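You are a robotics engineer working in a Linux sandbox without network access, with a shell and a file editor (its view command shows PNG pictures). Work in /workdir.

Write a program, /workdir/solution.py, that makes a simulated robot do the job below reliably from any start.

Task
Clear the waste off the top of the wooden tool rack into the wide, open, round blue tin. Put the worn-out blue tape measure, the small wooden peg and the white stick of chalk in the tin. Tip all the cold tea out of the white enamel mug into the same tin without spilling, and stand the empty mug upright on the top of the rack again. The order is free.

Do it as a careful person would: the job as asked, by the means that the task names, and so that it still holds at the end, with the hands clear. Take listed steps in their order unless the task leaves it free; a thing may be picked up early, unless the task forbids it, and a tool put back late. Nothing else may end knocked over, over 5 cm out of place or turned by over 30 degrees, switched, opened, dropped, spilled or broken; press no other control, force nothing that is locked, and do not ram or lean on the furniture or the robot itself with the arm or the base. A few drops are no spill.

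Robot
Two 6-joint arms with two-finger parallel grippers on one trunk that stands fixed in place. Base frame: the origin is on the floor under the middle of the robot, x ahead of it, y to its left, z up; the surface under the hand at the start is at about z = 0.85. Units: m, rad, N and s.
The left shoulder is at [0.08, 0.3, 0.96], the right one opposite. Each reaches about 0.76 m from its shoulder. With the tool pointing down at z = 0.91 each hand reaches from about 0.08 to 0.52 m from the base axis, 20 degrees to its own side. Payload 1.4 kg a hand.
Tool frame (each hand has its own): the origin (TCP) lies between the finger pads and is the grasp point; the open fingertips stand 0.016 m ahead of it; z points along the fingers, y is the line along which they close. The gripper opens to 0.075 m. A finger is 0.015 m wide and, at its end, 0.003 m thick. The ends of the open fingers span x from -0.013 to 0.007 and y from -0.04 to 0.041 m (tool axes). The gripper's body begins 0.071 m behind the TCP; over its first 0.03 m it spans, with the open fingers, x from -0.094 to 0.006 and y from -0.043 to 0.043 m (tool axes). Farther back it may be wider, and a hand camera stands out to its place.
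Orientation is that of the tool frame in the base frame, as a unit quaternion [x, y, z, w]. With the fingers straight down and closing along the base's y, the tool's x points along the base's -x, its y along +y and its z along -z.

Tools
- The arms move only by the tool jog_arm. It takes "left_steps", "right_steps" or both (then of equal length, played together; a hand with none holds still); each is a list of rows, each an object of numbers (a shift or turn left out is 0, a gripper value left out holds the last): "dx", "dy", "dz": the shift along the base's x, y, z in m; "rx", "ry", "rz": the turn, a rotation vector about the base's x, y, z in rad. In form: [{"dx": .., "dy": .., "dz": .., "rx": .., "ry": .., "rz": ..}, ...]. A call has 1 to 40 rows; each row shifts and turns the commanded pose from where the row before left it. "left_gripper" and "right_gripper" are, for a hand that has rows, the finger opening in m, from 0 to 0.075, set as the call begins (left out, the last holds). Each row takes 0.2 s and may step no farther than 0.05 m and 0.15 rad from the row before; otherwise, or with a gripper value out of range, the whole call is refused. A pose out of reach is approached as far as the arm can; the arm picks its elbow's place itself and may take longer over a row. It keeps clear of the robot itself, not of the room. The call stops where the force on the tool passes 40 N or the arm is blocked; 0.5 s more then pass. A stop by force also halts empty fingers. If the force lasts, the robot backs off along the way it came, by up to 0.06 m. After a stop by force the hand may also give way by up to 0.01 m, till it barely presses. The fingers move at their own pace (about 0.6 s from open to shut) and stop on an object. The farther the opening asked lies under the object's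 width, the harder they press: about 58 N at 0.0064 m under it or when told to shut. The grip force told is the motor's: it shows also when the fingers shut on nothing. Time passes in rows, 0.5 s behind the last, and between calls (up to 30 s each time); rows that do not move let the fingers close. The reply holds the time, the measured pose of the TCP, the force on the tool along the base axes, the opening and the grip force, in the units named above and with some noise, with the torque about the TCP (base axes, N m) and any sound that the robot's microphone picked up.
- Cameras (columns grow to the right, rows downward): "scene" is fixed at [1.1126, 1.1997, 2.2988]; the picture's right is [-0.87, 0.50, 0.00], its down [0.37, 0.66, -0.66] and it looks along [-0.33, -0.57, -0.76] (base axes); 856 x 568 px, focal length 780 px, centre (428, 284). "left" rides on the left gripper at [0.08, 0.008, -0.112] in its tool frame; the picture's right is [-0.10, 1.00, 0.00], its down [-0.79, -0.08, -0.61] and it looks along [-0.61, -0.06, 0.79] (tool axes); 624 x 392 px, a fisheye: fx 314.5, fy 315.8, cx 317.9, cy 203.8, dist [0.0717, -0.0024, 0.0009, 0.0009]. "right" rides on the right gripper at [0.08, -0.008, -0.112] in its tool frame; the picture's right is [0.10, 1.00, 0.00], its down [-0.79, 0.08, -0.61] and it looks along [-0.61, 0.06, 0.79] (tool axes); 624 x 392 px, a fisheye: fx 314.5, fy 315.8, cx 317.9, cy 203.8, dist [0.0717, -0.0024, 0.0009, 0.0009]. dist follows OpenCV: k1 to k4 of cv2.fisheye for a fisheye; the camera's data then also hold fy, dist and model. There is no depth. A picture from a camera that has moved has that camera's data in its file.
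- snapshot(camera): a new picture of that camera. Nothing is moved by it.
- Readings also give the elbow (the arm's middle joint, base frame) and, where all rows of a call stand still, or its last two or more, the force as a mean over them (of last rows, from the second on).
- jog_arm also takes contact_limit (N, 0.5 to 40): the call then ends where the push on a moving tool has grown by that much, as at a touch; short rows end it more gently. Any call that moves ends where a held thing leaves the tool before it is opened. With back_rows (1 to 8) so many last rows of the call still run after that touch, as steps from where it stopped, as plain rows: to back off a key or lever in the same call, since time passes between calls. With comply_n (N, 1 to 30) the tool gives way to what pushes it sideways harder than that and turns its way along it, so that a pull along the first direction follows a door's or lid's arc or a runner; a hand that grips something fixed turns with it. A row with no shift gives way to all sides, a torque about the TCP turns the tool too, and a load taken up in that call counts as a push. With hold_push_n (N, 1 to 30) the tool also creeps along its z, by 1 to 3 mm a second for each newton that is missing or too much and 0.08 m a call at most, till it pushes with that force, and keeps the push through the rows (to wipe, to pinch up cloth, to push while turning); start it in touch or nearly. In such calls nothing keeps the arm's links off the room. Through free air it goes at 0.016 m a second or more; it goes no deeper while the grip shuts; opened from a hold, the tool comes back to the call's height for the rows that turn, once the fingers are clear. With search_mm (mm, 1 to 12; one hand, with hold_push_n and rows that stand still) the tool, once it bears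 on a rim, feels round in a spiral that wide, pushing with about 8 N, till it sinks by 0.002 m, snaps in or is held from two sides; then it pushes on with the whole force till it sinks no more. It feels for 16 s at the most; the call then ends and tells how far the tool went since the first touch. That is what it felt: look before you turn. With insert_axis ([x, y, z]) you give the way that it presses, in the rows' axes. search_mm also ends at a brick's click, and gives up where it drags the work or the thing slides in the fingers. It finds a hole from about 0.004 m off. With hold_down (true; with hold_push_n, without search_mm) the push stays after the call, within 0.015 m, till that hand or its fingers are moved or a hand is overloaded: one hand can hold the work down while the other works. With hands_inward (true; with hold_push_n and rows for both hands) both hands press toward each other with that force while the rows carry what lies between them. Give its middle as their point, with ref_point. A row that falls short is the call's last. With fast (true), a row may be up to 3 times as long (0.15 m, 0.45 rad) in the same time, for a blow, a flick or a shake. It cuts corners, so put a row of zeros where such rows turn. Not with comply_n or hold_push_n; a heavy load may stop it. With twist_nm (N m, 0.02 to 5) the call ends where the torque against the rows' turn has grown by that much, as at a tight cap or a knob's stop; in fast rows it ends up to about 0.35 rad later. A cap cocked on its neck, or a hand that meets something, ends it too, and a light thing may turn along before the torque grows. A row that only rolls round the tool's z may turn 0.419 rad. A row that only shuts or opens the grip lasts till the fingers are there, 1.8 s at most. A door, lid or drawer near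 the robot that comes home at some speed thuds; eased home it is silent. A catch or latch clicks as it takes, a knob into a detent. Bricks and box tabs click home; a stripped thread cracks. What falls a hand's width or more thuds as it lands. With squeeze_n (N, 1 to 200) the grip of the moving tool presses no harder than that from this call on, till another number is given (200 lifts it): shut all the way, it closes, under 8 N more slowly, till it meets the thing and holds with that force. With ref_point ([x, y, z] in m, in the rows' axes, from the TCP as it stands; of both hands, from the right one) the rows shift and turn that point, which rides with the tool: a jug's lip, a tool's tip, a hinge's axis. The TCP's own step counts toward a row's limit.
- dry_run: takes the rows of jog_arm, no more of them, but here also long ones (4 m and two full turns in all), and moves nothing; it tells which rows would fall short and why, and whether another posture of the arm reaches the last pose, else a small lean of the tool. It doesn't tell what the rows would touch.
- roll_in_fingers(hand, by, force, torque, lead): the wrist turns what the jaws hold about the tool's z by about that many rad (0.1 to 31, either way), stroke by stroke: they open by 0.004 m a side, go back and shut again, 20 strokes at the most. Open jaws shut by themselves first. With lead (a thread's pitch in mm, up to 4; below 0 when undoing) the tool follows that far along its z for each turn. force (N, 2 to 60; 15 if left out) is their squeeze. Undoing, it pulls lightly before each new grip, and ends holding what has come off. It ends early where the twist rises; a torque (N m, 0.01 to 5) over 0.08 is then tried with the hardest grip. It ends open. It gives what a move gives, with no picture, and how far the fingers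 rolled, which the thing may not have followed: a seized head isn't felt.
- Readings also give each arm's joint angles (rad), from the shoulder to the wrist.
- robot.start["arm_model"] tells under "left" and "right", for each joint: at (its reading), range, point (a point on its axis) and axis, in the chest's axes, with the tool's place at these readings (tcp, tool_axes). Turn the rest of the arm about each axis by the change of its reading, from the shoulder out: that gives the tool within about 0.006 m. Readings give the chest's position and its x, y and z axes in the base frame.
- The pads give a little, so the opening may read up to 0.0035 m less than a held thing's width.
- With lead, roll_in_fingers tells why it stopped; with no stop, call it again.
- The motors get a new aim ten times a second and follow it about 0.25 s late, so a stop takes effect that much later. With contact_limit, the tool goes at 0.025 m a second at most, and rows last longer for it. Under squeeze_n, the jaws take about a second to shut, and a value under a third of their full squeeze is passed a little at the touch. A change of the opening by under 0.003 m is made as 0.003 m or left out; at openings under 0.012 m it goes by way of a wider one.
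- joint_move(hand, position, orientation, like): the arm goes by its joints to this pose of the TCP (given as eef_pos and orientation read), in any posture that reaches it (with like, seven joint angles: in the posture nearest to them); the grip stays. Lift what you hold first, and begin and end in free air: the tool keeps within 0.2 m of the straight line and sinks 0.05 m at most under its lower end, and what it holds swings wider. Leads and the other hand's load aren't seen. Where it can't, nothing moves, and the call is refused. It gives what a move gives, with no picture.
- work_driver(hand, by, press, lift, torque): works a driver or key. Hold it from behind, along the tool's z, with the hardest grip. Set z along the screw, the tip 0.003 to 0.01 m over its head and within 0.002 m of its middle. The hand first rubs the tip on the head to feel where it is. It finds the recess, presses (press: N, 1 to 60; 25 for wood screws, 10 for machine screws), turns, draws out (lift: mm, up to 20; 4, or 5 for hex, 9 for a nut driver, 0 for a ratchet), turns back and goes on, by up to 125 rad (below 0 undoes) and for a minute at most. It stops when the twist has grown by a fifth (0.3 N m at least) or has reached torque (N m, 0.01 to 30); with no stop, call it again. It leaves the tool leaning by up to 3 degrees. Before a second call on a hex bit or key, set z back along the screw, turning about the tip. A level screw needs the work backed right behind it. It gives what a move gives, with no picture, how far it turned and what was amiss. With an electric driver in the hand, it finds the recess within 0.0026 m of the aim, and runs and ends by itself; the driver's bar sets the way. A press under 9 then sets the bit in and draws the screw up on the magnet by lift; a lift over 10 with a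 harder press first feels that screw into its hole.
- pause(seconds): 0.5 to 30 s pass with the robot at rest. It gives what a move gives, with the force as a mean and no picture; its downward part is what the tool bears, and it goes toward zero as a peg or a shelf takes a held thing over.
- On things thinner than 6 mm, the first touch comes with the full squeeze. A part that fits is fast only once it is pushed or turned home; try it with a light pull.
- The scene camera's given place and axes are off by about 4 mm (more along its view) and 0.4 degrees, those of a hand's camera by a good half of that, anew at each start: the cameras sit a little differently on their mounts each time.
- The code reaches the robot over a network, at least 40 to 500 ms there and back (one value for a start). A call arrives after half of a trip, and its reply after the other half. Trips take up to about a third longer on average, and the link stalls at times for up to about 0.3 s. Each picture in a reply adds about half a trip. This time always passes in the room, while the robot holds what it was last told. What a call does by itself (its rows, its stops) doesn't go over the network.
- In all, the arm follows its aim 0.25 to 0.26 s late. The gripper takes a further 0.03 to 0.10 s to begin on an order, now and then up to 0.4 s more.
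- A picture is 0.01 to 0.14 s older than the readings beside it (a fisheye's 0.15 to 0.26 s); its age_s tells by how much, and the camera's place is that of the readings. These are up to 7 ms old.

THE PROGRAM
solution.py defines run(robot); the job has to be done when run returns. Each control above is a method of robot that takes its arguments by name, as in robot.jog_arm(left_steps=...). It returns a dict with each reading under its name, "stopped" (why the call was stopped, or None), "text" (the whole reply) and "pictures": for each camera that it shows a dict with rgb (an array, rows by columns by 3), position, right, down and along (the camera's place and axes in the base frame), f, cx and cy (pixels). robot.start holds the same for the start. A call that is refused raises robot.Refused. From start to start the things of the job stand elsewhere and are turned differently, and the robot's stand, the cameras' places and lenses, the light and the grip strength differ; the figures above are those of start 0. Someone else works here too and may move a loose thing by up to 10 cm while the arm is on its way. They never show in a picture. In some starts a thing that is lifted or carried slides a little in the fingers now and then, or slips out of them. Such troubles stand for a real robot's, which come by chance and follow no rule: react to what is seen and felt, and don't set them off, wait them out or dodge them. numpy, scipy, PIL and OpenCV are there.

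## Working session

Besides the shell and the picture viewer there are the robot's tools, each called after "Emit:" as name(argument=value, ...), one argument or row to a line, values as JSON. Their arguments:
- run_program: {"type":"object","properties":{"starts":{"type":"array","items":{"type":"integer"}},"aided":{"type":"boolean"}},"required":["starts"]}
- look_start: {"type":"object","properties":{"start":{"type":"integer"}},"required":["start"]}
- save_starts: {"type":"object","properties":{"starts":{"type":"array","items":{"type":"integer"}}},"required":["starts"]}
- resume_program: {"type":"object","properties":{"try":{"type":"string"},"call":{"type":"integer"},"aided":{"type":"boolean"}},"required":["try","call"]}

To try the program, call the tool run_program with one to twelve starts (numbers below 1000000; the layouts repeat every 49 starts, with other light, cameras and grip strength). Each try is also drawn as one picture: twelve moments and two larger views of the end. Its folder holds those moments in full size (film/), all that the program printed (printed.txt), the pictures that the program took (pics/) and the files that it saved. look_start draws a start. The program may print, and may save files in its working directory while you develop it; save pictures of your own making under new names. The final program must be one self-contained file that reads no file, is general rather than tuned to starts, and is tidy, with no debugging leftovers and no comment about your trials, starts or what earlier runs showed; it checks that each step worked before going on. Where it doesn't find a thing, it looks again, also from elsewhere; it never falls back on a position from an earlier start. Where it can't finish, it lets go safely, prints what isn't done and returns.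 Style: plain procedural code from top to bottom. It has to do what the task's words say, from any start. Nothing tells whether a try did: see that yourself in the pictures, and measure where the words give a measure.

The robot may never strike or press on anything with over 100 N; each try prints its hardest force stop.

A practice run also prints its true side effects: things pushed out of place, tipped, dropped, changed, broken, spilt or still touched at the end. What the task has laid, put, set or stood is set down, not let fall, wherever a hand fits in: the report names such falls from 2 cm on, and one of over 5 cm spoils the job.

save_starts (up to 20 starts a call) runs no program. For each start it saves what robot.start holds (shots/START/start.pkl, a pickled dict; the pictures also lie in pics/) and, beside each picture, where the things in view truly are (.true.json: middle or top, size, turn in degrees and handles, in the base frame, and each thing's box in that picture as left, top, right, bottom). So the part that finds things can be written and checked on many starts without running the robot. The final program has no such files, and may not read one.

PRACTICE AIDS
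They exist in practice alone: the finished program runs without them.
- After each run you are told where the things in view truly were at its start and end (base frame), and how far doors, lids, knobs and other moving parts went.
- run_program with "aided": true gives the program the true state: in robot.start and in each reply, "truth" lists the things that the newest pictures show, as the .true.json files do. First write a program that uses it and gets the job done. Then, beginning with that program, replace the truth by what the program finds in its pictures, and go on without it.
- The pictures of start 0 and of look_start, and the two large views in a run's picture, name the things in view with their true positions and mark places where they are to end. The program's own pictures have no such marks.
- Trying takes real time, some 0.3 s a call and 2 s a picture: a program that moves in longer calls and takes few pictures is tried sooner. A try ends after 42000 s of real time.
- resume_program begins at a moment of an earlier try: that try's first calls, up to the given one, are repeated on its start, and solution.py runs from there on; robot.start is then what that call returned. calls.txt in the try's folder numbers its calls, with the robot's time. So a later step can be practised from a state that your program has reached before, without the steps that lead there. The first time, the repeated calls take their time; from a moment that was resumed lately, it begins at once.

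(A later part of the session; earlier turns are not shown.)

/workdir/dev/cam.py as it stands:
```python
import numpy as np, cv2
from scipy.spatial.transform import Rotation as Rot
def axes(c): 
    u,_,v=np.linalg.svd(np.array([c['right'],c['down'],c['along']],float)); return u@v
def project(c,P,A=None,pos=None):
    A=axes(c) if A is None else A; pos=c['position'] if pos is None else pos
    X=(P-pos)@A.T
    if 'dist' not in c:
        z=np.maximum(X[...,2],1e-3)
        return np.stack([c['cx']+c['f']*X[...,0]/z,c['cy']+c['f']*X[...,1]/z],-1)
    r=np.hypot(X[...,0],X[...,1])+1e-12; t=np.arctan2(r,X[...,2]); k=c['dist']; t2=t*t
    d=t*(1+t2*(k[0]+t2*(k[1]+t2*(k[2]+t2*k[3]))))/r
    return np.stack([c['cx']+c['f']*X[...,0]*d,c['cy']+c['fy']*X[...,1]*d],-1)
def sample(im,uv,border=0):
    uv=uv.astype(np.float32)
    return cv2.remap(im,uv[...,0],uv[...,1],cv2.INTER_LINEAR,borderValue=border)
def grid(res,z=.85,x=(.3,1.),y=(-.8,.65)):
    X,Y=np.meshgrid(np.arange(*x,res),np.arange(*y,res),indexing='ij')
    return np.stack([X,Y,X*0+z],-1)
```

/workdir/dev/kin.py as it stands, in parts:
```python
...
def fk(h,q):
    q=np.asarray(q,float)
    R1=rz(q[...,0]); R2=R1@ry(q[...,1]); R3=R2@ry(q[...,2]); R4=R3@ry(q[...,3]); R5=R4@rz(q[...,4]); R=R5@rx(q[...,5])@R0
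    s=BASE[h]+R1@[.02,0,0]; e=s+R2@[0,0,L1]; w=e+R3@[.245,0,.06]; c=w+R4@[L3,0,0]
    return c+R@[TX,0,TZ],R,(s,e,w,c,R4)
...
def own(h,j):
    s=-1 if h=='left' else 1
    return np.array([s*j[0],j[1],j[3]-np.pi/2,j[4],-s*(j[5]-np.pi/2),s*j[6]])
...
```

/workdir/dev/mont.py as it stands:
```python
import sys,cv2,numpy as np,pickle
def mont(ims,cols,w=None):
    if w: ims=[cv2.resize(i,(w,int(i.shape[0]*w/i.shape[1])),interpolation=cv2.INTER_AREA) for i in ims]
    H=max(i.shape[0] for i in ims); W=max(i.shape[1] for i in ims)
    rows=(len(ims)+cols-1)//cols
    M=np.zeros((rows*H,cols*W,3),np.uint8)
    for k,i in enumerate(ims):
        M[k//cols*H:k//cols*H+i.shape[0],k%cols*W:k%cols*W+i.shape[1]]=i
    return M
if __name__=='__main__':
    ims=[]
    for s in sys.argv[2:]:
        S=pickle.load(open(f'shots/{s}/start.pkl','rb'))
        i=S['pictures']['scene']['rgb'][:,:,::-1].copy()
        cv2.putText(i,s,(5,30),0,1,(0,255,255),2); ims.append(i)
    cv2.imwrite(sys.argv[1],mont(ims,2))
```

View /workdir/dev/m1.png

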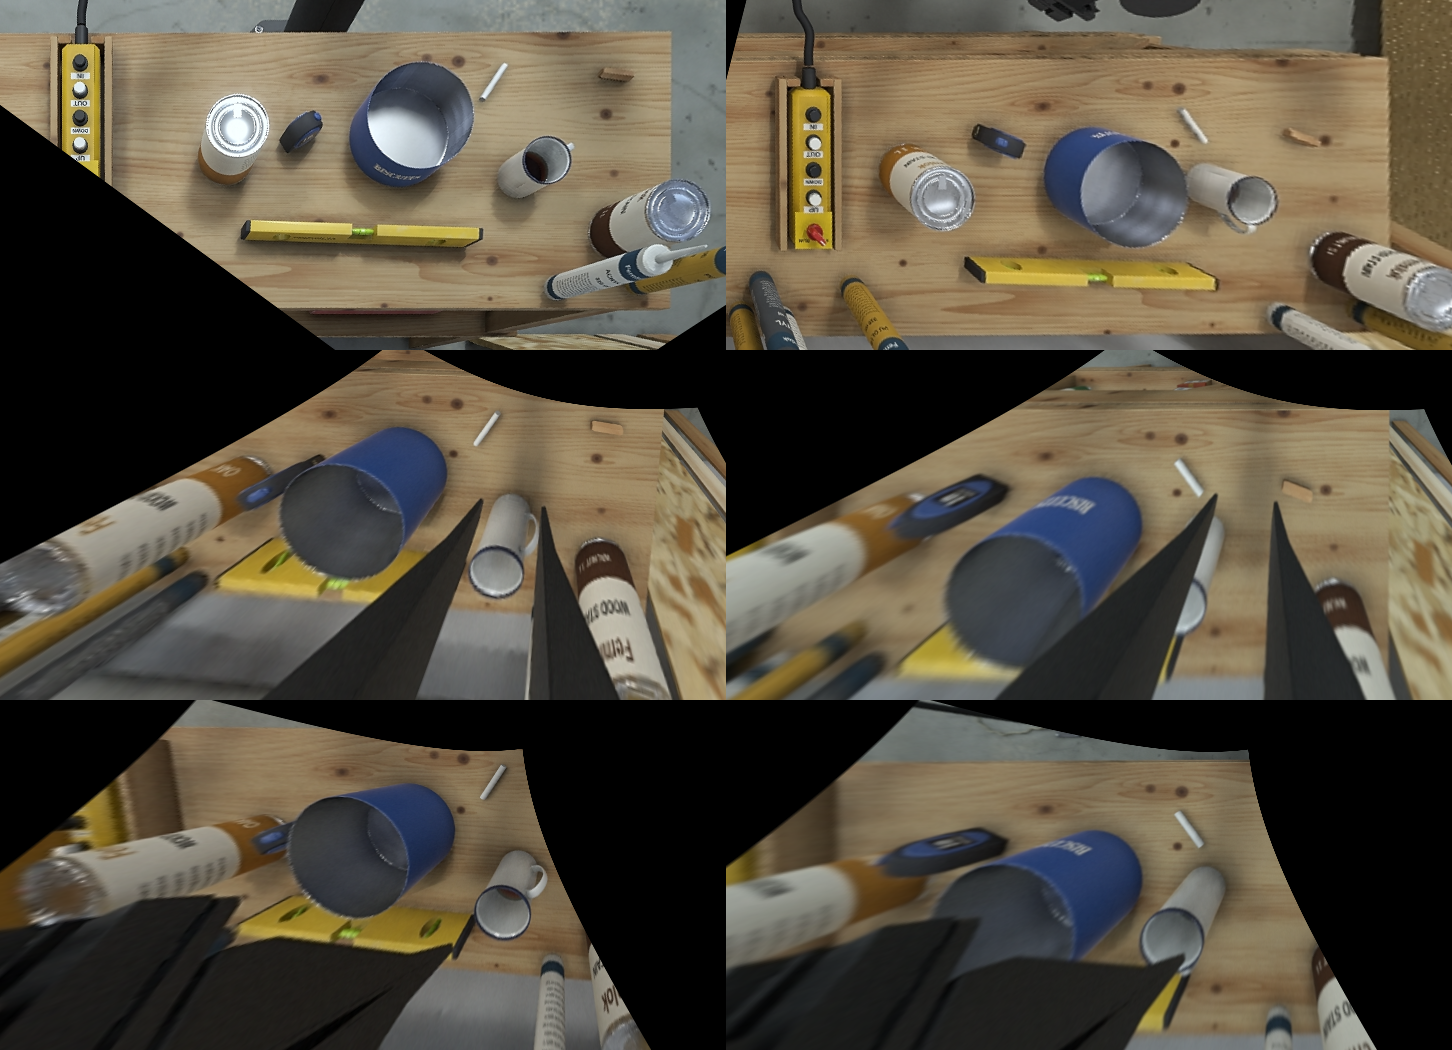

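```bash
cd /workdir; cat > dev/reg.py <<'E'
import numpy as np, cv2
from scipy.spatial.transform import Rotation as Rot
from scipy.optimize import least_squares
from cam import *
RES=.002; X0,Y0=.3,-.8
G=grid(RES)
def chroma(rgb):
    l=np.log(cv2.GaussianBlur(rgb.astype(np.float32),(0,0),.8)+4)
    return l[...,0]-l[...,1],l[...,1]-l[...,2],l.mean(-1)
def woodmask(rgb):
    a,b,l=chroma(rgb)
    m=(a>.1)&(a<.55)&(b>.12)&(b<.65)&(l>3.6)&(b<2.4*a)
    return m
def ortho(c,A=None,pos=None):
    uv=project(c,G,A,pos)
    m=sample(woodmask(c['rgb']).astype(np.float32),uv)>.99
    l=sample(np.log(c['rgb'][...,1].astype(np.float32)+c['rgb'][...,2]+8),uv)
    pos=c['position'] if pos is None else pos
    d=G-pos; m&=-d[...,2]>.3*np.linalg.norm(d,axis=-1)
    m=cv2.erode(m.astype(np.uint8),np.ones((5,5))).astype(np.float32)
    return l,m
def band(l,m,s1,s2):
    f=lambda s: cv2.GaussianBlur(l*m,(0,0),s)/(cv2.GaussianBlur(m,(0,0),s)+1e-4)
    b=(f(s1)-f(s2))*m
    return np.tanh(b/(2.5*np.sqrt((b**2).sum()/(m.sum()+1))+1e-6))
def look(im,P):
    from scipy.ndimage import map_coordinates
    return map_coordinates(im,[(P[...,0]-X0)/RES,(P[...,1]-Y0)/RES],order=1)
def register(c,ref):
    A=axes(c); pos=np.array(c['position']); rl,rm=ref
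    l,m=ortho(c)
    if m.sum()<2000: return None
    b=band(l,m,2.5,10); rb=band(rl,rm,2.5,10)
    i=np.argwhere(m>0); i=i[np.random.default_rng(0).permutation(len(i))[:2500]]
    D=G[i[:,0],i[:,1]]-pos; v=b[i[:,0],i[:,1]]
    g=np.radians(np.arange(-7,7.1,1.)); W=np.stack(np.meshgrid(g,g,g),-1).reshape(-1,3); W=W[np.linalg.norm(W,axis=1)<np.radians(8)]
    E=(Rot.from_rotvec(W).as_matrix().astype(np.float32)@D.T.astype(np.float32))
    t=(.85-pos[2])/np.minimum(E[:,2],-1e-3)
    r=cv2.remap(rb,((pos[1]+E[:,1]*t-Y0)/RES).astype(np.float32),((pos[0]+E[:,0]*t-X0)/RES).astype(np.float32),cv2.INTER_LINEAR)
    sc=r@v/np.sqrt((v@v)*((r*r).sum(1)+.2*(v@v)))
    x=np.r_[W[sc.argmax()],0,0,0]
    for s1,s2 in((2.5,10),(1.5,7),(1.,5)):
        A1=A@Rot.from_rotvec(x[:3]).as_matrix().T; p1=pos+x[3:]
        l,m=ortho(c,A1,p1); m=m*rm
        if m.sum()<1000: return None
        b=band(l,m,s1,s2); rb=band(rl,m,s1,s2)
        i=np.argwhere(cv2.erode(m,np.ones((3,3)))>0); i=i[np.random.default_rng(0).permutation(len(i))[:8000]]
        D=Rot.from_rotvec(x[:3]).inv().apply(G[i[:,0],i[:,1]]-p1); v=b[i[:,0],i[:,1]]
        def res(x):
            E=Rot.from_rotvec(x[:3]).apply(D); p=pos+x[3:]
            return np.r_[look(rb,p+E*((.85-p[2])/E[:,2:]))-v,x[3:]/.02]
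        o=least_squares(res,x,loss='soft_l1',f_scale=.3,x_scale=[.01]*3+[.003]*3,diff_step=None,max_nfev=25); x=o.x
    r=o.fun[:-3]+v
    return x,sc.max(),r@v/np.sqrt((r@r)*(v@v)),m.sum()
if __name__=='__main__':
    import pickle,sys,time
    from kin import *
    np.set_printoptions(precision=1,suppress=True,linewidth=200)
    for run in sys.argv[1:]:
        L=pickle.load(open(f'runs/{run}/log.pkl','rb')); ref=ortho(L[0][2]); out=[]
        for h,r,p in L:
            if h=='scene': continue
            t=time.time(); o=register(p,ref)
            if o is None or o[2]<.45: continue
            x=o[0]; q=own(h,r[h+'_joint angles']); tcp=np.array(r[h+'_eef_pos']); R=Rot.from_quat(r[h+'_orientation']).as_matrix()
            e=p['position']+x[3:]+Rot.from_rotvec(x[:3]).apply(tcp-p['position'])-tcp
            print(h[0],np.degrees(q).round(),'rot',np.degrees(x[:3]),'tool',np.degrees(x[:3])@R,'cam',x[3:]*1e3,'tcp',e*1e3,'%.2f %.2f %d'%o[1:])
            out.append((h,q,x,e,o[2],o[3]))
        pickle.dump(out,open(f'runs/{run}/reg.pkl','wb'))
E
cd dev; ln -sf ../runs runs; ln -sf ../shots shots; time python3 reg.py 005_start1 005_start3
```

```text
l [-17.  21. -20.  58.   3.  -7.] rot [-2.1 -2.   1.3] tool [ 0.8 -2.4 -1.9] cam [-5.7 11.1  3.8] tcp [-3.3 12.   9.3] 0.16 0.65 8191
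l [-14.  16.  -8.  43.  12.  44.] rot [-3.9  2.8  1.5] tool [ 3.5  0.2 -3.6] cam [ 12.5   8.2 -11.4] tcp [ 11.3   7.  -12.2] 0.16 0.71 8421
l [ -8. -19.  31.  26.  -7.  81.] rot [-1.7 -1.8 -0.5] tool [-1.9 -1.7 -0.5] cam [-8.  11.2 13.5] tcp [-7.2  8.9 18.7] 0.18 0.58 9058
l [-34.  20.  -9.  36.   7.  59.] rot [-1.8  2.1  0.8] tool [ 1.6 -0.7 -2.3] cam [ 7.1 -3.6  6.8] tcp [ 6.3 -4.8  8.2] 0.23 0.65 7627
l [ -3.  31. -43.  55.  -3.  69.] rot [-2.  -3.4  1.1] tool [-3.2 -1.7 -1.9] cam [-14.9  10.5   5.3] tcp [-10.   10.4  13.7] 0.14 0.87 14480
l [-21.   7. -21.  57.  10.  10.] rot [-1.7 -1.4 -1.7] tool [ 1.6 -2.3  0. ] cam [19.  -1.1  7.5] tcp [17.9 -5.4 12.2] 0.19 0.60 6552
l [ -9.  19.  -7.  23.  -8. -54.] rot [-1.9 -2.8  0.9] tool [ 2.7 -1.9 -1.3] cam [-15.    8.    6.2] tcp [-14.3   9.5  11.9] 0.21 0.96 6208
r [ 27.  -5. -11.  61.  -5.   6.] rot [ 0.1  3.  -1.3] tool [0.2 2.8 1.7] cam [-9.3  1.8  6.7] tcp [-9.6 -0.9  0.2] 0.14 0.64 13021
r [  1. -16.  34.  12.  -8.   5.] rot [ 2.5  6.9 -7.5] tool [5.7 7.2 5.1] cam [-3.7 53.7 15.3] tcp [-6.1 35.8 -1.9] 0.16 0.48 3306
r [ 40.  24. -30.  69.   1.  -1.] rot [-1.1  2.4 -2.2] tool [0.3 2.5 2.3] cam [-10.3   1.6   0.6] tcp [-9.9 -3.  -4.7] 0.16 0.69 12709
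r [ 11.   6.   7.  32. -19. -64.] rot [ 1.6  3.6 -1.4] tool [-3.8  1.2  1.4] cam [ 1.4  1.9 -5. ] tcp [-2.   1.6 -9.9] 0.23 0.84 6484
r [ 33.  27. -46.  78.  -0.  -1.] rot [-2.2  1.2 -2.4] tool [2.1 2.3 1.4] cam [-19.1  13.9  10.6] tcp [-17.4   7.5   5.6] 0.16 0.48 15195
r [24. 14. -5. 24. 14. -9.] rot [ 0.3  3.8 -1.2] tool [-0.4  2.7  2.9] cam [-9.9  1.6 -4.2] tcp [ -7.8  -0.4 -10.3] 0.31 0.74 7419
r [33.  4. -2. 40. -1.  1.] rot [-1.7  2.9 -1.6] tool [1.1 3.3 1.1] cam [-13.2   7.8  13.2] tcp [-12.1   4.1   5.3] 0.18 0.54 11679
r [ 43.  22. -40.  63. -11. -26.] rot [-0.6  2.8 -1.5] tool [-1.2  2.5  1.6] cam [-8.7  0.6 -2. ] tcp [-8.  -2.  -7.1] 0.16 0.78 13621
r [-15. -10.  25.  19.  14.  43.] rot [5.6 0.5 1.7] tool [-2.5  3.7  3.8] cam [-18.4  -2.9  -3.3] tcp [-17.    2.6  -9.4] 0.11 0.58 4619
r [30. 18. -9. 33. -4.  5.] rot [ 1.9  3.9 -1.3] tool [-1.2  2.8  3.4] cam [ -7.7  -7.5 -13.5] tcp [ -7.7  -9.6 -19.6] 0.19 0.65 5391
r [17. -3.  4. 34. 24. 50.] rot [ 2.3  4.  -0.9] tool [0.4 1.8 4.3] cam [-1.1 -7.  -8. ] tcp [ -2.4  -8.  -15.6] 0.18 0.78 7379
l [-17.  21. -19.  56.   4.  -7.] rot [ 0.2 -0.5  0.1] tool [-0.3 -0.4  0. ] cam [-5.2 -3.1  0.5] tcp [-4.7 -2.6  1.4] 0.26 0.56 12930
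l [-28.  34. -39.  38.  15. -10.] rot [-0.3 -0.1  1.9] tool [-1.4 -0.2 -1.3] cam [-20.8  -5.7  -7.4] tcp [-19.8  -1.2  -6.9] 0.35 0.63 4295
l [-14.  16.  -8.  43.  12.  43.] rot [ 0.  -0.3 -0.1] tool [-0.2 -0.2  0.1] cam [-7.  -6.5 -1. ] tcp [-6.8 -6.7 -0.5] 0.46 0.90 19967
l [ -8. -19.  31.  27.  -7.  81.] rot [ 0.1  0.2 -0. ] tool [0.2 0.1 0.1] cam [-7.4 -3.8  2.1] tcp [-7.6 -3.7  1.7] 0.44 0.90 15127
l [-34.  20.  -8.  35.   7.  60.] rot [ 0.3 -0.   0.2] tool [-0.   0.4  0.1] cam [-6.5 -2.2  0.9] tcp [-6.2 -1.6  0.3] 0.49 0.81 11576
l [ -3.  30. -42.  54.  -4.  69.] rot [ 0.6 -0.9  0.6] tool [-1.2  0.5  0.1] cam [-17.6 -12.3  -0.8] tcp [-15.8 -10.8  -0.2] 0.28 0.65 24708
l [ -3.   9. -10.  72.  -2.   5.] rot [-0.3 -1.8 -0.1] tool [ 0.1 -1.8  0.1] cam [-8.4 -2.7 -7.6] tcp [-6.  -3.2 -4.1] 0.43 0.62 23388
l [-27.  18. -18.  65.  -3.   6.] rot [ 0.3 -0.6  0.3] tool [-0.6 -0.4 -0. ] cam [-5.1 -4.4 -0.7] tcp [-4.  -3.6  0. ] 0.45 0.60 31701
l [-7.  2. -4. 40. -2.  2.] rot [ 0.  -0.5 -0.5] tool [ 0.3 -0.5  0.4] cam [-1.3 -5.  -4.7] tcp [-1.5 -6.1 -3.5] 0.28 0.60 7459
l [-19.  31. -34.  33.  -9.   5.] rot [ 3.7 -1.1  3. ] tool [-4.5  0.8  1.8] cam [-33.2 -36.3  26.8] tcp [-29.6 -30.9  24.4] 0.38 0.71 6119
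l [-21.   7. -21.  57.  10.  10.] rot [ 1.  -1.5  1.5] tool [-2.2 -0.7 -0.1] cam [-16.2 -24.7  -8.6] tcp [-14.4 -21.   -6.1] 0.38 0.76 19809
l [-30.  25. -34.  76.   4.  12.] rot [ 0.9 -0.8  0.7] tool [-1.3  0.1 -0.2] cam [ -5.5 -11.2  -3.7] tcp [-3.7 -8.9 -3.5] 0.41 0.61 32136
l [ -9.  19.  -6.  22.  -8. -54.] rot [-0.6 -0.3 -0.9] tool [0.9 0.6 0.1] cam [-4.4 13.7 -2.5] tcp [-3.9 11.4 -2. ] 0.26 0.80 7188
r [ 27.  -5. -12.  62.  -6.   6.] rot [ 0.2 -4.4 -2.3] tool [ 2.5 -4.2  0.8] cam [-11.2   6.7   0.6] tcp [-7.7  1.6 10.6] 0.44 0.75 47370
r [  2. -16.  35.  11.  -8.   5.] rot [ 3.8 -3.5 -2.1] tool [-0.3 -3.   4.7] cam [-15.8 -17.8   0.7] tcp [-17.3 -23.9   8.1] 0.45 0.67 6329
r [  4.  21. -30.  54.  -4.   3.] rot [-1.1 -4.2 -2.6] tool [ 2.6 -4.2  1. ] cam [-8.4  5.4 -2.2] tcp [-7.2 -1.   7.8] 0.47 0.89 17238
r [ 40.  24. -29.  68.   0.  -1.] rot [ 0.1 -4.9 -1.9] tool [ 3.7 -3.7  0.2] cam [-13.2  10.2  -1.5] tcp [-5.3  7.3  6.4] 0.42 0.84 42410
r [  6.  27. -28.  35.   5. -81.] rot [-0.6 -2.9 -2.5] tool [3.2 2.  0.4] cam [-18.9   6.4  11.5] tcp [-12.1   2.3  14.7] 0.63 0.93 34113
r [ 11.   7.   6.  31. -19. -64.] rot [-0.7 -3.8 -2.3] tool [4.  0.9 1.7] cam [-19.    5.8   8.9] tcp [-12.4   0.8  15.4] 0.58 0.94 33577
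r [ 33.  27. -46.  79.   0.  -1.] rot [-0.4 -4.6 -2. ] tool [ 3.6 -3.5  0.3] cam [-12.6   9.7   1.9] tcp [-5.6  5.6  9.5] 0.46 0.84 51697
r [ 21.  22. -27.  51.  -7.   8.] rot [-0.2 -4.1 -2. ] tool [ 2.1 -4.   0.7] cam [-9.7  6.9  0.8] tcp [-7.4  2.2 10.3] 0.46 0.83 26551
r [24. 14. -3. 22. 14. -9.] rot [ 0.4 -3.2 -3. ] tool [ 3.5 -2.7  0. ] cam [-12.6   5.4   3.9] tcp [-8.4  0.  10.2] 0.61 0.82 23677
r [ 11.  10. -11.  58.  -3.   4.] rot [-1.1 -5.  -1.1] tool [ 2.  -4.8  0.1] cam [ -4.7  10.2 -11.4] tcp [-0.2  6.8 -0.6] 0.45 0.71 35547
r [33.  4. -2. 40. -1.  2.] rot [ 0.6 -4.1 -2.6] tool [ 3.  -3.8  0.5] cam [-12.3   9.    0.6] tcp [-8.   3.9  9.6] 0.39 0.78 38804
r [ 43.  22. -40.  63. -11. -26.] rot [ 1.2 -4.1 -2.2] tool [ 4.2 -2.1  1. ] cam [-17.    8.1   2.1] tcp [-10.8   5.5  10.4] 0.45 0.79 40767
r [-14. -10.  25.  19.  14.  43.] rot [-0.9 -4.3 -2.2] tool [-1.8 -4.5  0.3] cam [  4.9   4.5 -17.1] tcp [ 3.5 -0.4 -6.8] 0.29 0.47 20648
r [30. 18. -9. 34. -5.  6.] rot [ 0.4 -4.  -2.5] tool [ 2.6 -3.9  0.8] cam [-12.4   9.    2.1] tcp [-9.   3.6 11.3] 0.48 0.80 29762
r [  1.  22. -24.  60.  -2.   2.] rot [-1.6 -5.5 -1.3] tool [ 1.9 -5.6  0.4] cam [  1.2   4.7 -22.9] tcp [  5.8   0.5 -10.3] 0.41 0.77 21000
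r [18. -4.  3. 35. 24. 50.] rot [-0.4 -3.7 -3.4] tool [-0.2 -5.  -0.8] cam [-9.5  9.5 -2.3] tcp [-6.4  1.5  6. ] 0.49 0.90 24853
real	0m26.265s
user	0m48.808s
sys	0m1.922s
```

```bash
cd /workdir; python3 - <<'E'
import cv2,sys,pickle,numpy as np
sys.path.insert(0,'/workdir/dev')
from mont import mont
from cam import *
L=pickle.load(open('runs/005_start1/log.pkl','rb'))
H=[(r,p) for h,r,p in L if h=='left']
ims=[]
for k in (0,1,5):
    r,p=H[k]; im=(255*(p['rgb'][:,:,::-1]/255.)**.5).astype(np.uint8)
    im=cv2.resize(im[140:,90:560],None,fx=2,fy=2,interpolation=cv2.INTER_CUBIC)
    for u in range(100,560,50):
        cv2.putText(im,str(u),((u-90)*2,12),0,.4,(0,0,255)); cv2.line(im,((u-90)*2,0),((u-90)*2,im.shape[0]),(0,150,255),1)
    for v in range(150,392,50):
        cv2.putText(im,str(v),(0,(v-140)*2),0,.4,(0,0,255)); cv2.line(im,(0,(v-140)*2),(im.shape[1],(v-140)*2),(0,150,255),1)
    ims.append(im)
cv2.imwrite('dev/m1.png',mont(ims,1))
E
```

```text
(no output)
```

View /workdir/dev/m1.png

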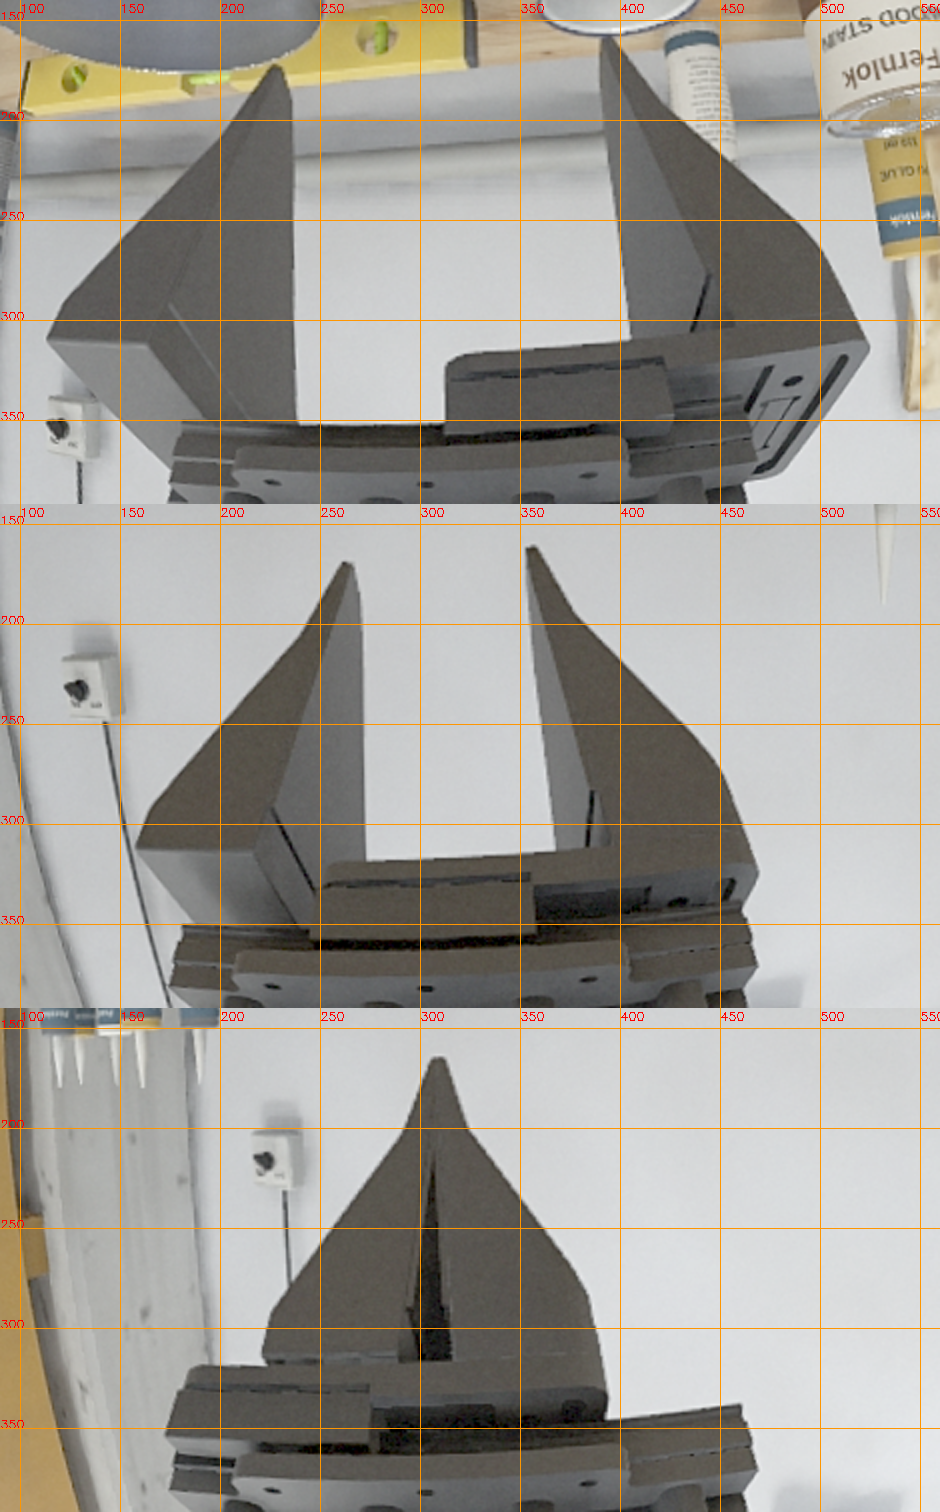

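```bash
cd /workdir; cat >> dev/cam.py <<'E'
def rays(c,uv,A=None):
    A=axes(c) if A is None else A; uv=np.asarray(uv,float)
    x=(uv[...,0]-c['cx'])/c['f']; y=(uv[...,1]-c['cy'])/c.get('fy',c['f'])
    if 'dist' not in c: d=np.stack([x,y,x*0+1],-1); return d/np.linalg.norm(d,axis=-1,keepdims=True)@A
    r=np.hypot(x,y)+1e-12; t=r.copy(); k=c['dist']
    for _ in range(8):
        t2=t*t; t=r/(1+t2*(k[0]+t2*(k[1]+t2*(k[2]+t2*k[3]))))
    return np.stack([x/r*np.sin(t),y/r*np.sin(t),np.cos(t)],-1)@A
E
python3 - <<'E'
import cv2,sys,pickle,numpy as np
sys.path.insert(0,'/workdir/dev')
from cam import *
np.set_printoptions(precision=4,suppress=True,linewidth=200)
L=pickle.load(open('runs/005_start1/log.pkl','rb'))
H=[(r,p) for h,r,p in L if h=='left']
r,p=H[0]; R=Rot.from_quat(r['left_orientation']).as_matrix(); t=np.array(r['left_eef_pos'])
o=(p['position']-t)@R; A=axes(p)@R; print(o,A)
def tri(name,s,pts):
    M=np.zeros((3,3));b=np.zeros(3)
    for w,uv in pts:
        d=rays(p,uv,A); c=o-np.array([0,s*w/2,0]); Q=np.eye(3)-np.outer(d,d); M+=Q;b+=Q@c
    print(name,np.linalg.solve(M,b))
tri('Ltip',-1,[(.075,(228,172)),(.04,(263,169)),(0,(307,165))])
tri('Rtip',1,[(.075,(394,158)),(.04,(356,161)),(0,(311,165))])
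tri('Ltip -x corner',-1,[(.075,(236,192)),(.04,(270,188))])
tri('Lbase outer',-1,[(.075,(113,309)),(.04,(158,312)),(0,(221,317))])
tri('Lbase inner',-1,[(.075,(165,311)),(.04,(216,313)),(0,(289,315))])
tri('Lpad corner',-1,[(.075,(174,291)),(.04,(226,292))])
tri('Lknee',-1,[(.075,(122,291)),(.04,(166,291)),(0,(226,292))])
tri('Lknee2',-1,[(.075,(207,204)),(.04,(241,204)),(0,(290,204))])
tri('Rknee2',1,[(.075,(420,190)),(.04,(378,195)),(0,(324,200))])
tri('Rknee',1,[(.075,(493,256)),(.04,(443,262)),(0,(375,268))])
tri('Rbase outer',1,[(.075,(524,313)),(.04,(469,325)),(0,(394,338))])
tri('Rslider end',1,[(.075,(313,330)),(.04,(251,331)),(0,(183,331))])
tri('Rslider end2',1,[(.075,(313,358)),(.04,(245,359)),(0,(173,359))])
# the pad's -x edge, which lies in the plane y=-w/2
for uv in[(236,192),(237,250),(238,300),(239,350)]:
    d=rays(p,uv,A); print('pad edge',o+d*(-.0375-o[1])/d[1])
E
```

```text
[ 0.0793  0.0077 -0.1115] [[-0.0977  0.9952 -0.0011]
 [-0.7877 -0.078  -0.611 ]
 [-0.6082 -0.0588  0.7916]]
Ltip [ 0.0073 -0.0043  0.0118]
Rtip [ 0.0079 -0.0022  0.0105]
Ltip -x corner [-0.0054 -0.0039  0.014 ]
Lbase outer [ 0.0084 -0.0261 -0.0652]
Lbase inner [ 0.0078 -0.0072 -0.0647]
Lpad corner [ 0.0075 -0.0065 -0.0567]
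Lknee [ 0.0083 -0.0262 -0.0573]
Lknee2 [ 0.0015 -0.0119 -0.0063]
Rknee2 [ 0.0073  0.0033 -0.015 ]
Rknee [ 0.0078  0.0178 -0.0514]
Rbase outer [ 0.0052  0.0201 -0.0721]
Rslider end [ 0.0049 -0.0381 -0.0687]
Rslider end2 [ 0.0064 -0.0379 -0.0779]
pad edge [ 0.0012 -0.0375  0.0039]
pad edge [-0.016  -0.0375 -0.0161]
pad edge [-0.0292 -0.0375 -0.0336]
pad edge [-0.0409 -0.0375 -0.0515]
```

```bash
cd /workdir/dev; cat > mkref.py <<'E'
import pickle,json,numpy as np,cv2
from reg import *
import reg
def rack(s):
    s=s%49
    for k in (s,s+49):
        for c in('scene','left','right'):
            try: T=json.load(open(f'shots/{k}/pics/000_{c}.true.json'))['things']
            except FileNotFoundError: continue
            for t in T:
                if t['name']=='tool rack top': return np.array(t['top'])-[.65,-.15,.85]
    for c in('scene','left','right'):
        for t in json.load(open(f'shots/{s}/pics/000_{c}.true.json'))['things']:
            if t['name']=='crane pendant': return np.array(t['centre'])-[.55,-.64,.875]
if __name__=='__main__':
    C=[]
    for s in range(60):
        c=dict(pickle.load(open(f'shots/{s}/start.pkl','rb'))['pictures']['scene']); c['position']=c['position']-rack(s); C.append(c)
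    T=((G[...,0]>.412)&(G[...,0]<.888)&(abs(G[...,1]+.15)<.558)).astype(np.float32)
    def build(xs):
        S=[]
        for c,x in zip(C,xs):
            if x is None: continue
            l,m=ortho(c,axes(c)@Rot.from_rotvec(x[:3]).as_matrix().T,c['position']+x[3:])
            f=cv2.GaussianBlur(l*m,(0,0),20)/(cv2.GaussianBlur(m,(0,0),20)+1e-4)
            S.append(np.where(m>0,l-f,np.nan))
        S=np.array(S); m=((~np.isnan(S)).sum(0)>=min(4,len(S)))*T
        return np.nan_to_num(np.nanmedian(S,0)).astype(np.float32),m.astype(np.float32)
    import warnings; warnings.simplefilter('ignore')
    ref=build([np.zeros(6) if k==1 else None for k in range(60)])
    for it in range(2):
        os_=[register(c,ref) for c in C]
        xs=[o[0] if o and o[2]>.5 else None for o in os_]
        sh=[]
        for c,x in zip(C,xs):
            if x is None: continue
            P=np.array([[.5,-.4,.85],[.5,.2,.85],[.8,-.4,.85],[.8,.2,.85]]); E=Rot.from_rotvec(x[:3]).apply(P-c['position']); p=c['position']+x[3:]
            sh.append(p+E*((.85-p[2])/E[:,2:])-P)
        sh=np.array(sh); print(len(sh),sh.mean(0).round(4).tolist(),sh.std(0).round(4).tolist())
        ref=build(xs)
    P=P[:,:2]; Hm=cv2.getPerspectiveTransform(((P+sh.mean(0)[:,:2]-[X0,Y0])/RES)[:,::-1].astype(np.float32),((P-[X0,Y0])/RES)[:,::-1].astype(np.float32))
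    ref=tuple(cv2.warpPerspective(r,Hm,r.shape[::-1],flags=cv2.INTER_CUBIC if k==0 else cv2.INTER_NEAREST) for k,r in enumerate(ref))
    pickle.dump(ref,open('ref.pkl','wb')); cv2.imwrite('m1.png',np.clip(128+ref[0]*400,0,255)*ref[1])
E
time python3 mkref.py
cat > reg2.py <<'E'
from reg import *
from mkref import rack
from kin import *
import pickle,sys
np.set_printoptions(precision=1,suppress=True,linewidth=200)
ref=pickle.load(open('ref.pkl','rb'))
for run in sys.argv[1:]:
    L=pickle.load(open(f'runs/{run}/log.pkl','rb')); out=[]; d=rack(int(run.split('start')[1]))
    for h,r,p in L:
        if h=='scene': continue
        p=dict(p); p0=p['position']; p['position']=p0-d; o=register(p,ref)
        if o is None or o[2]<.7 or o[3]<5000: continue
        x=o[0]; q=own(h,r[h+'_joint angles']); tcp=np.array(r[h+'_eef_pos']); R=Rot.from_quat(r[h+'_orientation']).as_matrix()
        e=p0+x[3:]+Rot.from_rotvec(x[:3]).apply(tcp-p0)-tcp
        print(h[0],np.degrees(q).round(),'rot',np.degrees(x[:3]),'tcp',e*1e3,'%.2f %.2f %d'%o[1:])
        out.append((h,q,x,e,o[2],o[3]))
    pickle.dump(out,open(f'runs/{run}/reg.pkl','wb'))
E
python3 reg2.py 005_start1 005_start3
```

```text
22 [[-0.0022, 0.0063, -0.0], [-0.0048, 0.0065, -0.0], [-0.002, 0.0067, -0.0], [-0.0024, 0.0062, -0.0]] [[0.0079, 0.0188, 0.0], [0.0063, 0.008, 0.0], [0.005, 0.0147, 0.0], [0.0052, 0.007, 0.0]]
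59 [[-0.0043, 0.0086, 0.0], [-0.0068, 0.0095, 0.0], [-0.004, 0.0074, 0.0], [-0.0037, 0.0084, 0.0]] [[0.0071, 0.013, 0.0], [0.0065, 0.0098, 0.0], [0.0065, 0.0119, 0.0], [0.006, 0.009, 0.0]]
l [-17.  21. -20.  58.   3.  -7.] rot [-2.  -3.4  1.7] tcp [-2.1 -0.1  6.1] 0.40 0.81 25229
l [-28.  33. -36.  36.  15. -10.] rot [-2.3 -5.5  2.3] tcp [ -4.6 -43.2 -10.3] 0.52 0.81 5025
l [-14.  16.  -8.  43.  12.  44.] rot [-2.3 -3.6  1.1] tcp [-3.2 -2.4 10.2] 0.46 0.83 37269
l [ -8. -19.  31.  26.  -7.  81.] rot [-2.2 -3.2  0.9] tcp [-5.8 -1.3 14.6] 0.38 0.77 27042
l [ -3.  31. -43.  55.  -3.  69.] rot [-1.5 -3.6  1.1] tcp [-6.3 -2.  13.7] 0.38 0.75 42831
l [-3.  8. -9. 71. -2.  4.] rot [-1.1 -4.   1.8] tcp [-0.1  2.3  2.6] 0.38 0.79 34533
l [-27.  19. -19.  65.  -3.   6.] rot [-2.  -3.2  2.1] tcp [-1.3 -5.4  2.9] 0.44 0.76 43289
l [-8.  2. -3. 40. -2.  2.] rot [-1.9 -3.4  0.9] tcp [-4.8  0.7 11.4] 0.51 0.82 9623
l [ -9.   5.  -1.  34.  -0. -26.] rot [-2.  -3.4  0.8] tcp [-6.3  2.9 11.1] 0.29 0.90 7734
l [-21.   7. -21.  57.  10.  10.] rot [-2.1 -3.8  2. ] tcp [-9.6 -9.   9.5] 0.42 0.72 24031
l [-12.  -5.   0.  51. -11. -58.] rot [-1.5 -2.9  1.6] tcp [-6.2 -2.4  7.9] 0.30 0.83 25759
l [ -9.  19.  -7.  23.  -8. -54.] rot [-1.4 -2.7  1.5] tcp [-6.5 -3.4 10.1] 0.40 0.90 12771
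r [ 40.  24. -30.  69.   1.  -1.] rot [-1.1  2.6 -2.2] tcp [ -2.3 -10.7  -5.3] 0.38 0.84 27548
r [  6.  28. -29.  35.   5. -81.] rot [ 1.7  3.4 -1.2] tcp [ -0.4  -3.3 -11.6] 0.42 0.79 25382
r [ 11.   6.   7.  32. -19. -64.] rot [ 1.4  2.4 -1.5] tcp [-0.8 -4.1 -8.8] 0.50 0.83 21341
r [ 33.  27. -46.  78.  -0.  -1.] rot [-0.5  2.7 -2.1] tcp [-2.7 -9.8 -5.9] 0.40 0.83 32280
r [ 21.  21. -25.  50.  -7.   8.] rot [ 0.6  3.1 -1.8] tcp [-7.6 -2.5 -3.6] 0.41 0.79 18616
r [24. 14. -5. 24. 14. -9.] rot [ 0.5  3.7 -1. ] tcp [ -0.4  -8.1 -13.6] 0.25 0.77 13792
r [33.  4. -2. 40. -1.  1.] rot [-0.1  3.1 -1.4] tcp [-2.7 -9.1 -9.9] 0.27 0.77 25831
r [ 43.  22. -40.  63. -11. -26.] rot [-0.6  2.8 -1.4] tcp [-0.8 -9.4 -9.9] 0.28 0.82 23053
r [30. 18. -9. 33. -4.  5.] rot [ 0.3  2.9 -1.4] tcp [-3.2 -8.4 -9.7] 0.47 0.80 22941
l [-28.  34. -39.  38.  15. -10.] rot [ 1.2 -0.7  1.1] tcp [ -8.2 -16.   -1.6] 0.40 0.82 7573
l [-14.  16.  -8.  43.  12.  43.] rot [ 0.2 -0.1 -0.2] tcp [-3.9 -4.9  0.7] 0.60 0.87 18339
l [ -8. -19.  31.  27.  -7.  81.] rot [ 0.3  0.1 -0.1] tcp [-5.3 -3.5  1.3] 0.44 0.84 12619
l [ -3.  30. -42.  54.  -4.  69.] rot [ 0.4 -0.3  0.2] tcp [-8.3 -5.2  1.2] 0.47 0.76 22382
l [ -3.   9. -10.  72.  -2.   5.] rot [ 0.1 -0.3 -0. ] tcp [-1.3 -0.8  3.5] 0.27 0.77 17946
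l [-12.  -5.   1.  50. -12. -57.] rot [ 0.8 -0.3  0.4] tcp [-3.1 -1.6  0.3] 0.32 0.77 8970
l [ -9.  19.  -6.  22.  -8. -54.] rot [ 0.3  0.1 -0.2] tcp [-3.9  2.8  1.8] 0.37 0.88 7514
r [ 27.  -5. -12.  62.  -6.   6.] rot [ 0.1 -4.4 -2.7] tcp [-6.5  5.2  9.6] 0.30 0.72 37925
r [  4.  21. -30.  54.  -4.   3.] rot [-0.9 -4.1 -2.5] tcp [-4.5 -1.6  5.9] 0.46 0.85 14317
r [ 40.  24. -29.  68.   0.  -1.] rot [ 0.1 -4.5 -2.2] tcp [-4.8  7.3  9.8] 0.30 0.81 32590
r [  6.  27. -28.  35.   5. -81.] rot [-0.5 -2.8 -2.7] tcp [-11.5   3.6  13.4] 0.39 0.82 27418
r [ 11.   7.   6.  31. -19. -64.] rot [-0.7 -3.7 -2.6] tcp [-11.6   3.6  14.8] 0.45 0.87 30057
r [ 33.  27. -46.  79.   0.  -1.] rot [-0.3 -4.5 -2.2] tcp [-4.3  6.   9.2] 0.35 0.79 40066
r [ 21.  22. -27.  51.  -7.   8.] rot [-0.1 -4.3 -2.2] tcp [-5.2  3.9  7.5] 0.37 0.83 24788
r [33.  4. -2. 40. -1.  2.] rot [ 0.6 -4.1 -2.9] tcp [-6.9  5.4  9.5] 0.24 0.71 28105
r [ 43.  22. -40.  63. -11. -26.] rot [ 1.1 -4.  -2.5] tcp [-9.2  6.7 11.6] 0.31 0.77 26522
r [30. 18. -9. 34. -5.  6.] rot [ 0.4 -4.1 -2.7] tcp [-7.6  5.7 10.8] 0.25 0.74 28901
r [  1.  22. -24.  60.  -2.   2.] rot [-1.9 -4.5 -1.9] tcp [ 0.1  3.2 -0.1] 0.50 0.72 25420
r [18. -4.  3. 35. 24. 50.] rot [-0.2 -3.6 -3.3] tcp [-4.2  2.5  5.6] 0.55 0.81 30673[ WARN:0@60.334] global loadsave.cpp:1063 imwrite_ Unsupported depth image for selected encoder is fallbacked to CV_8U.

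real	1m0.598s
user	1m48.468s
sys	0m3.830s
```

```bash
cd /workdir/dev; cat > fitq.py <<'E'
import pickle,sys,numpy as np
from kin import *
from scipy.optimize import least_squares
np.set_printoptions(precision=1,suppress=True,linewidth=200)
for run in sys.argv[1:]:
    O=pickle.load(open(f'runs/{run}/reg.pkl','rb'))
    for h in('left','right'):
        D=[o for o in O if o[0]==h and o[5]>7600]
        q=np.array([o[1] for o in D]); w=np.array([o[2][:3] for o in D]); e=np.array([o[3] for o in D])
        p0,R0_,_=fk(h,q)
        for name,n in(('dq',6),('dq+t',9)):
            def res(x):
                p,R,_=fk(h,q+x[:6]); p=p+(x[6:9] if n>6 else 0)
                return np.r_[(np.degrees(Rot.from_matrix(R@R0_.transpose(0,2,1)).as_rotvec()-w)/.3).ravel(),((p-p0-e)/.002).ravel(),x[6:]/.02]
            o=least_squares(res,np.zeros(n),loss='soft_l1'); r=o.fun[:6*len(D)].reshape(2,-1,3)
            print(run,h,len(D),name,np.degrees(o.x[:6]),o.x[6:]*1e3,'rms deg',np.sqrt((r[0]**2).mean(0)).round(2)*.3,'mm',np.sqrt((r[1]**2).mean(0))*2)
E
python3 fitq.py 005_start1 005_start3
```

```text
005_start1 left 11 dq [-0.3 -3.6  4.  -4.1  0.4 -2. ] [] rms deg [0.3 0.3 0.4] mm [2.1 3.5 4.3]
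005_start1 left 11 dq+t [-0.3 -0.1 -1.  -2.6  0.3 -2. ] [-14.5   2.7  -4.6] rms deg [0.3 0.2 0.4] mm [1.5 2.9 2.1]
005_start1 right 9 dq [-1.   0.8 -0.6  2.5  0.7  1.6] [] rms deg [0.2 0.2 0.2] mm [2.3 2.8 2.3]
005_start1 right 9 dq+t [ 0.3 -0.6  0.7  2.6 -0.1  2.5] [10.  -5.1 -2.4] rms deg [0.1 0.2 0.1] mm [1.9 1.4 2.1]
005_start3 left 5 dq [-0.8 -0.7  0.5  0.1  0.8 -0.4] [] rms deg [0.3 0.2 0.2] mm [2.6 1.2 1.5]
005_start3 left 5 dq+t [-0.3  0.1 -0.6  0.3  0.5 -0. ] [-4.5 -2.5 -1.2] rms deg [0.3 0.2 0.2] mm [2.2 1.4 1.3]
005_start3 right 12 dq [ 2.2 -3.5  4.3 -4.3 -4.7  2.1] [] rms deg [0.3 0.5 0.3] mm [1.8 3.8 4.1]
005_start3 right 12 dq+t [ 1.2 -0.7  0.9 -3.8 -4.   1.3] [-14.4   1.2  -0.2] rms deg [0.3 0.4 0.2] mm [1.2 1.6 3. ]
```

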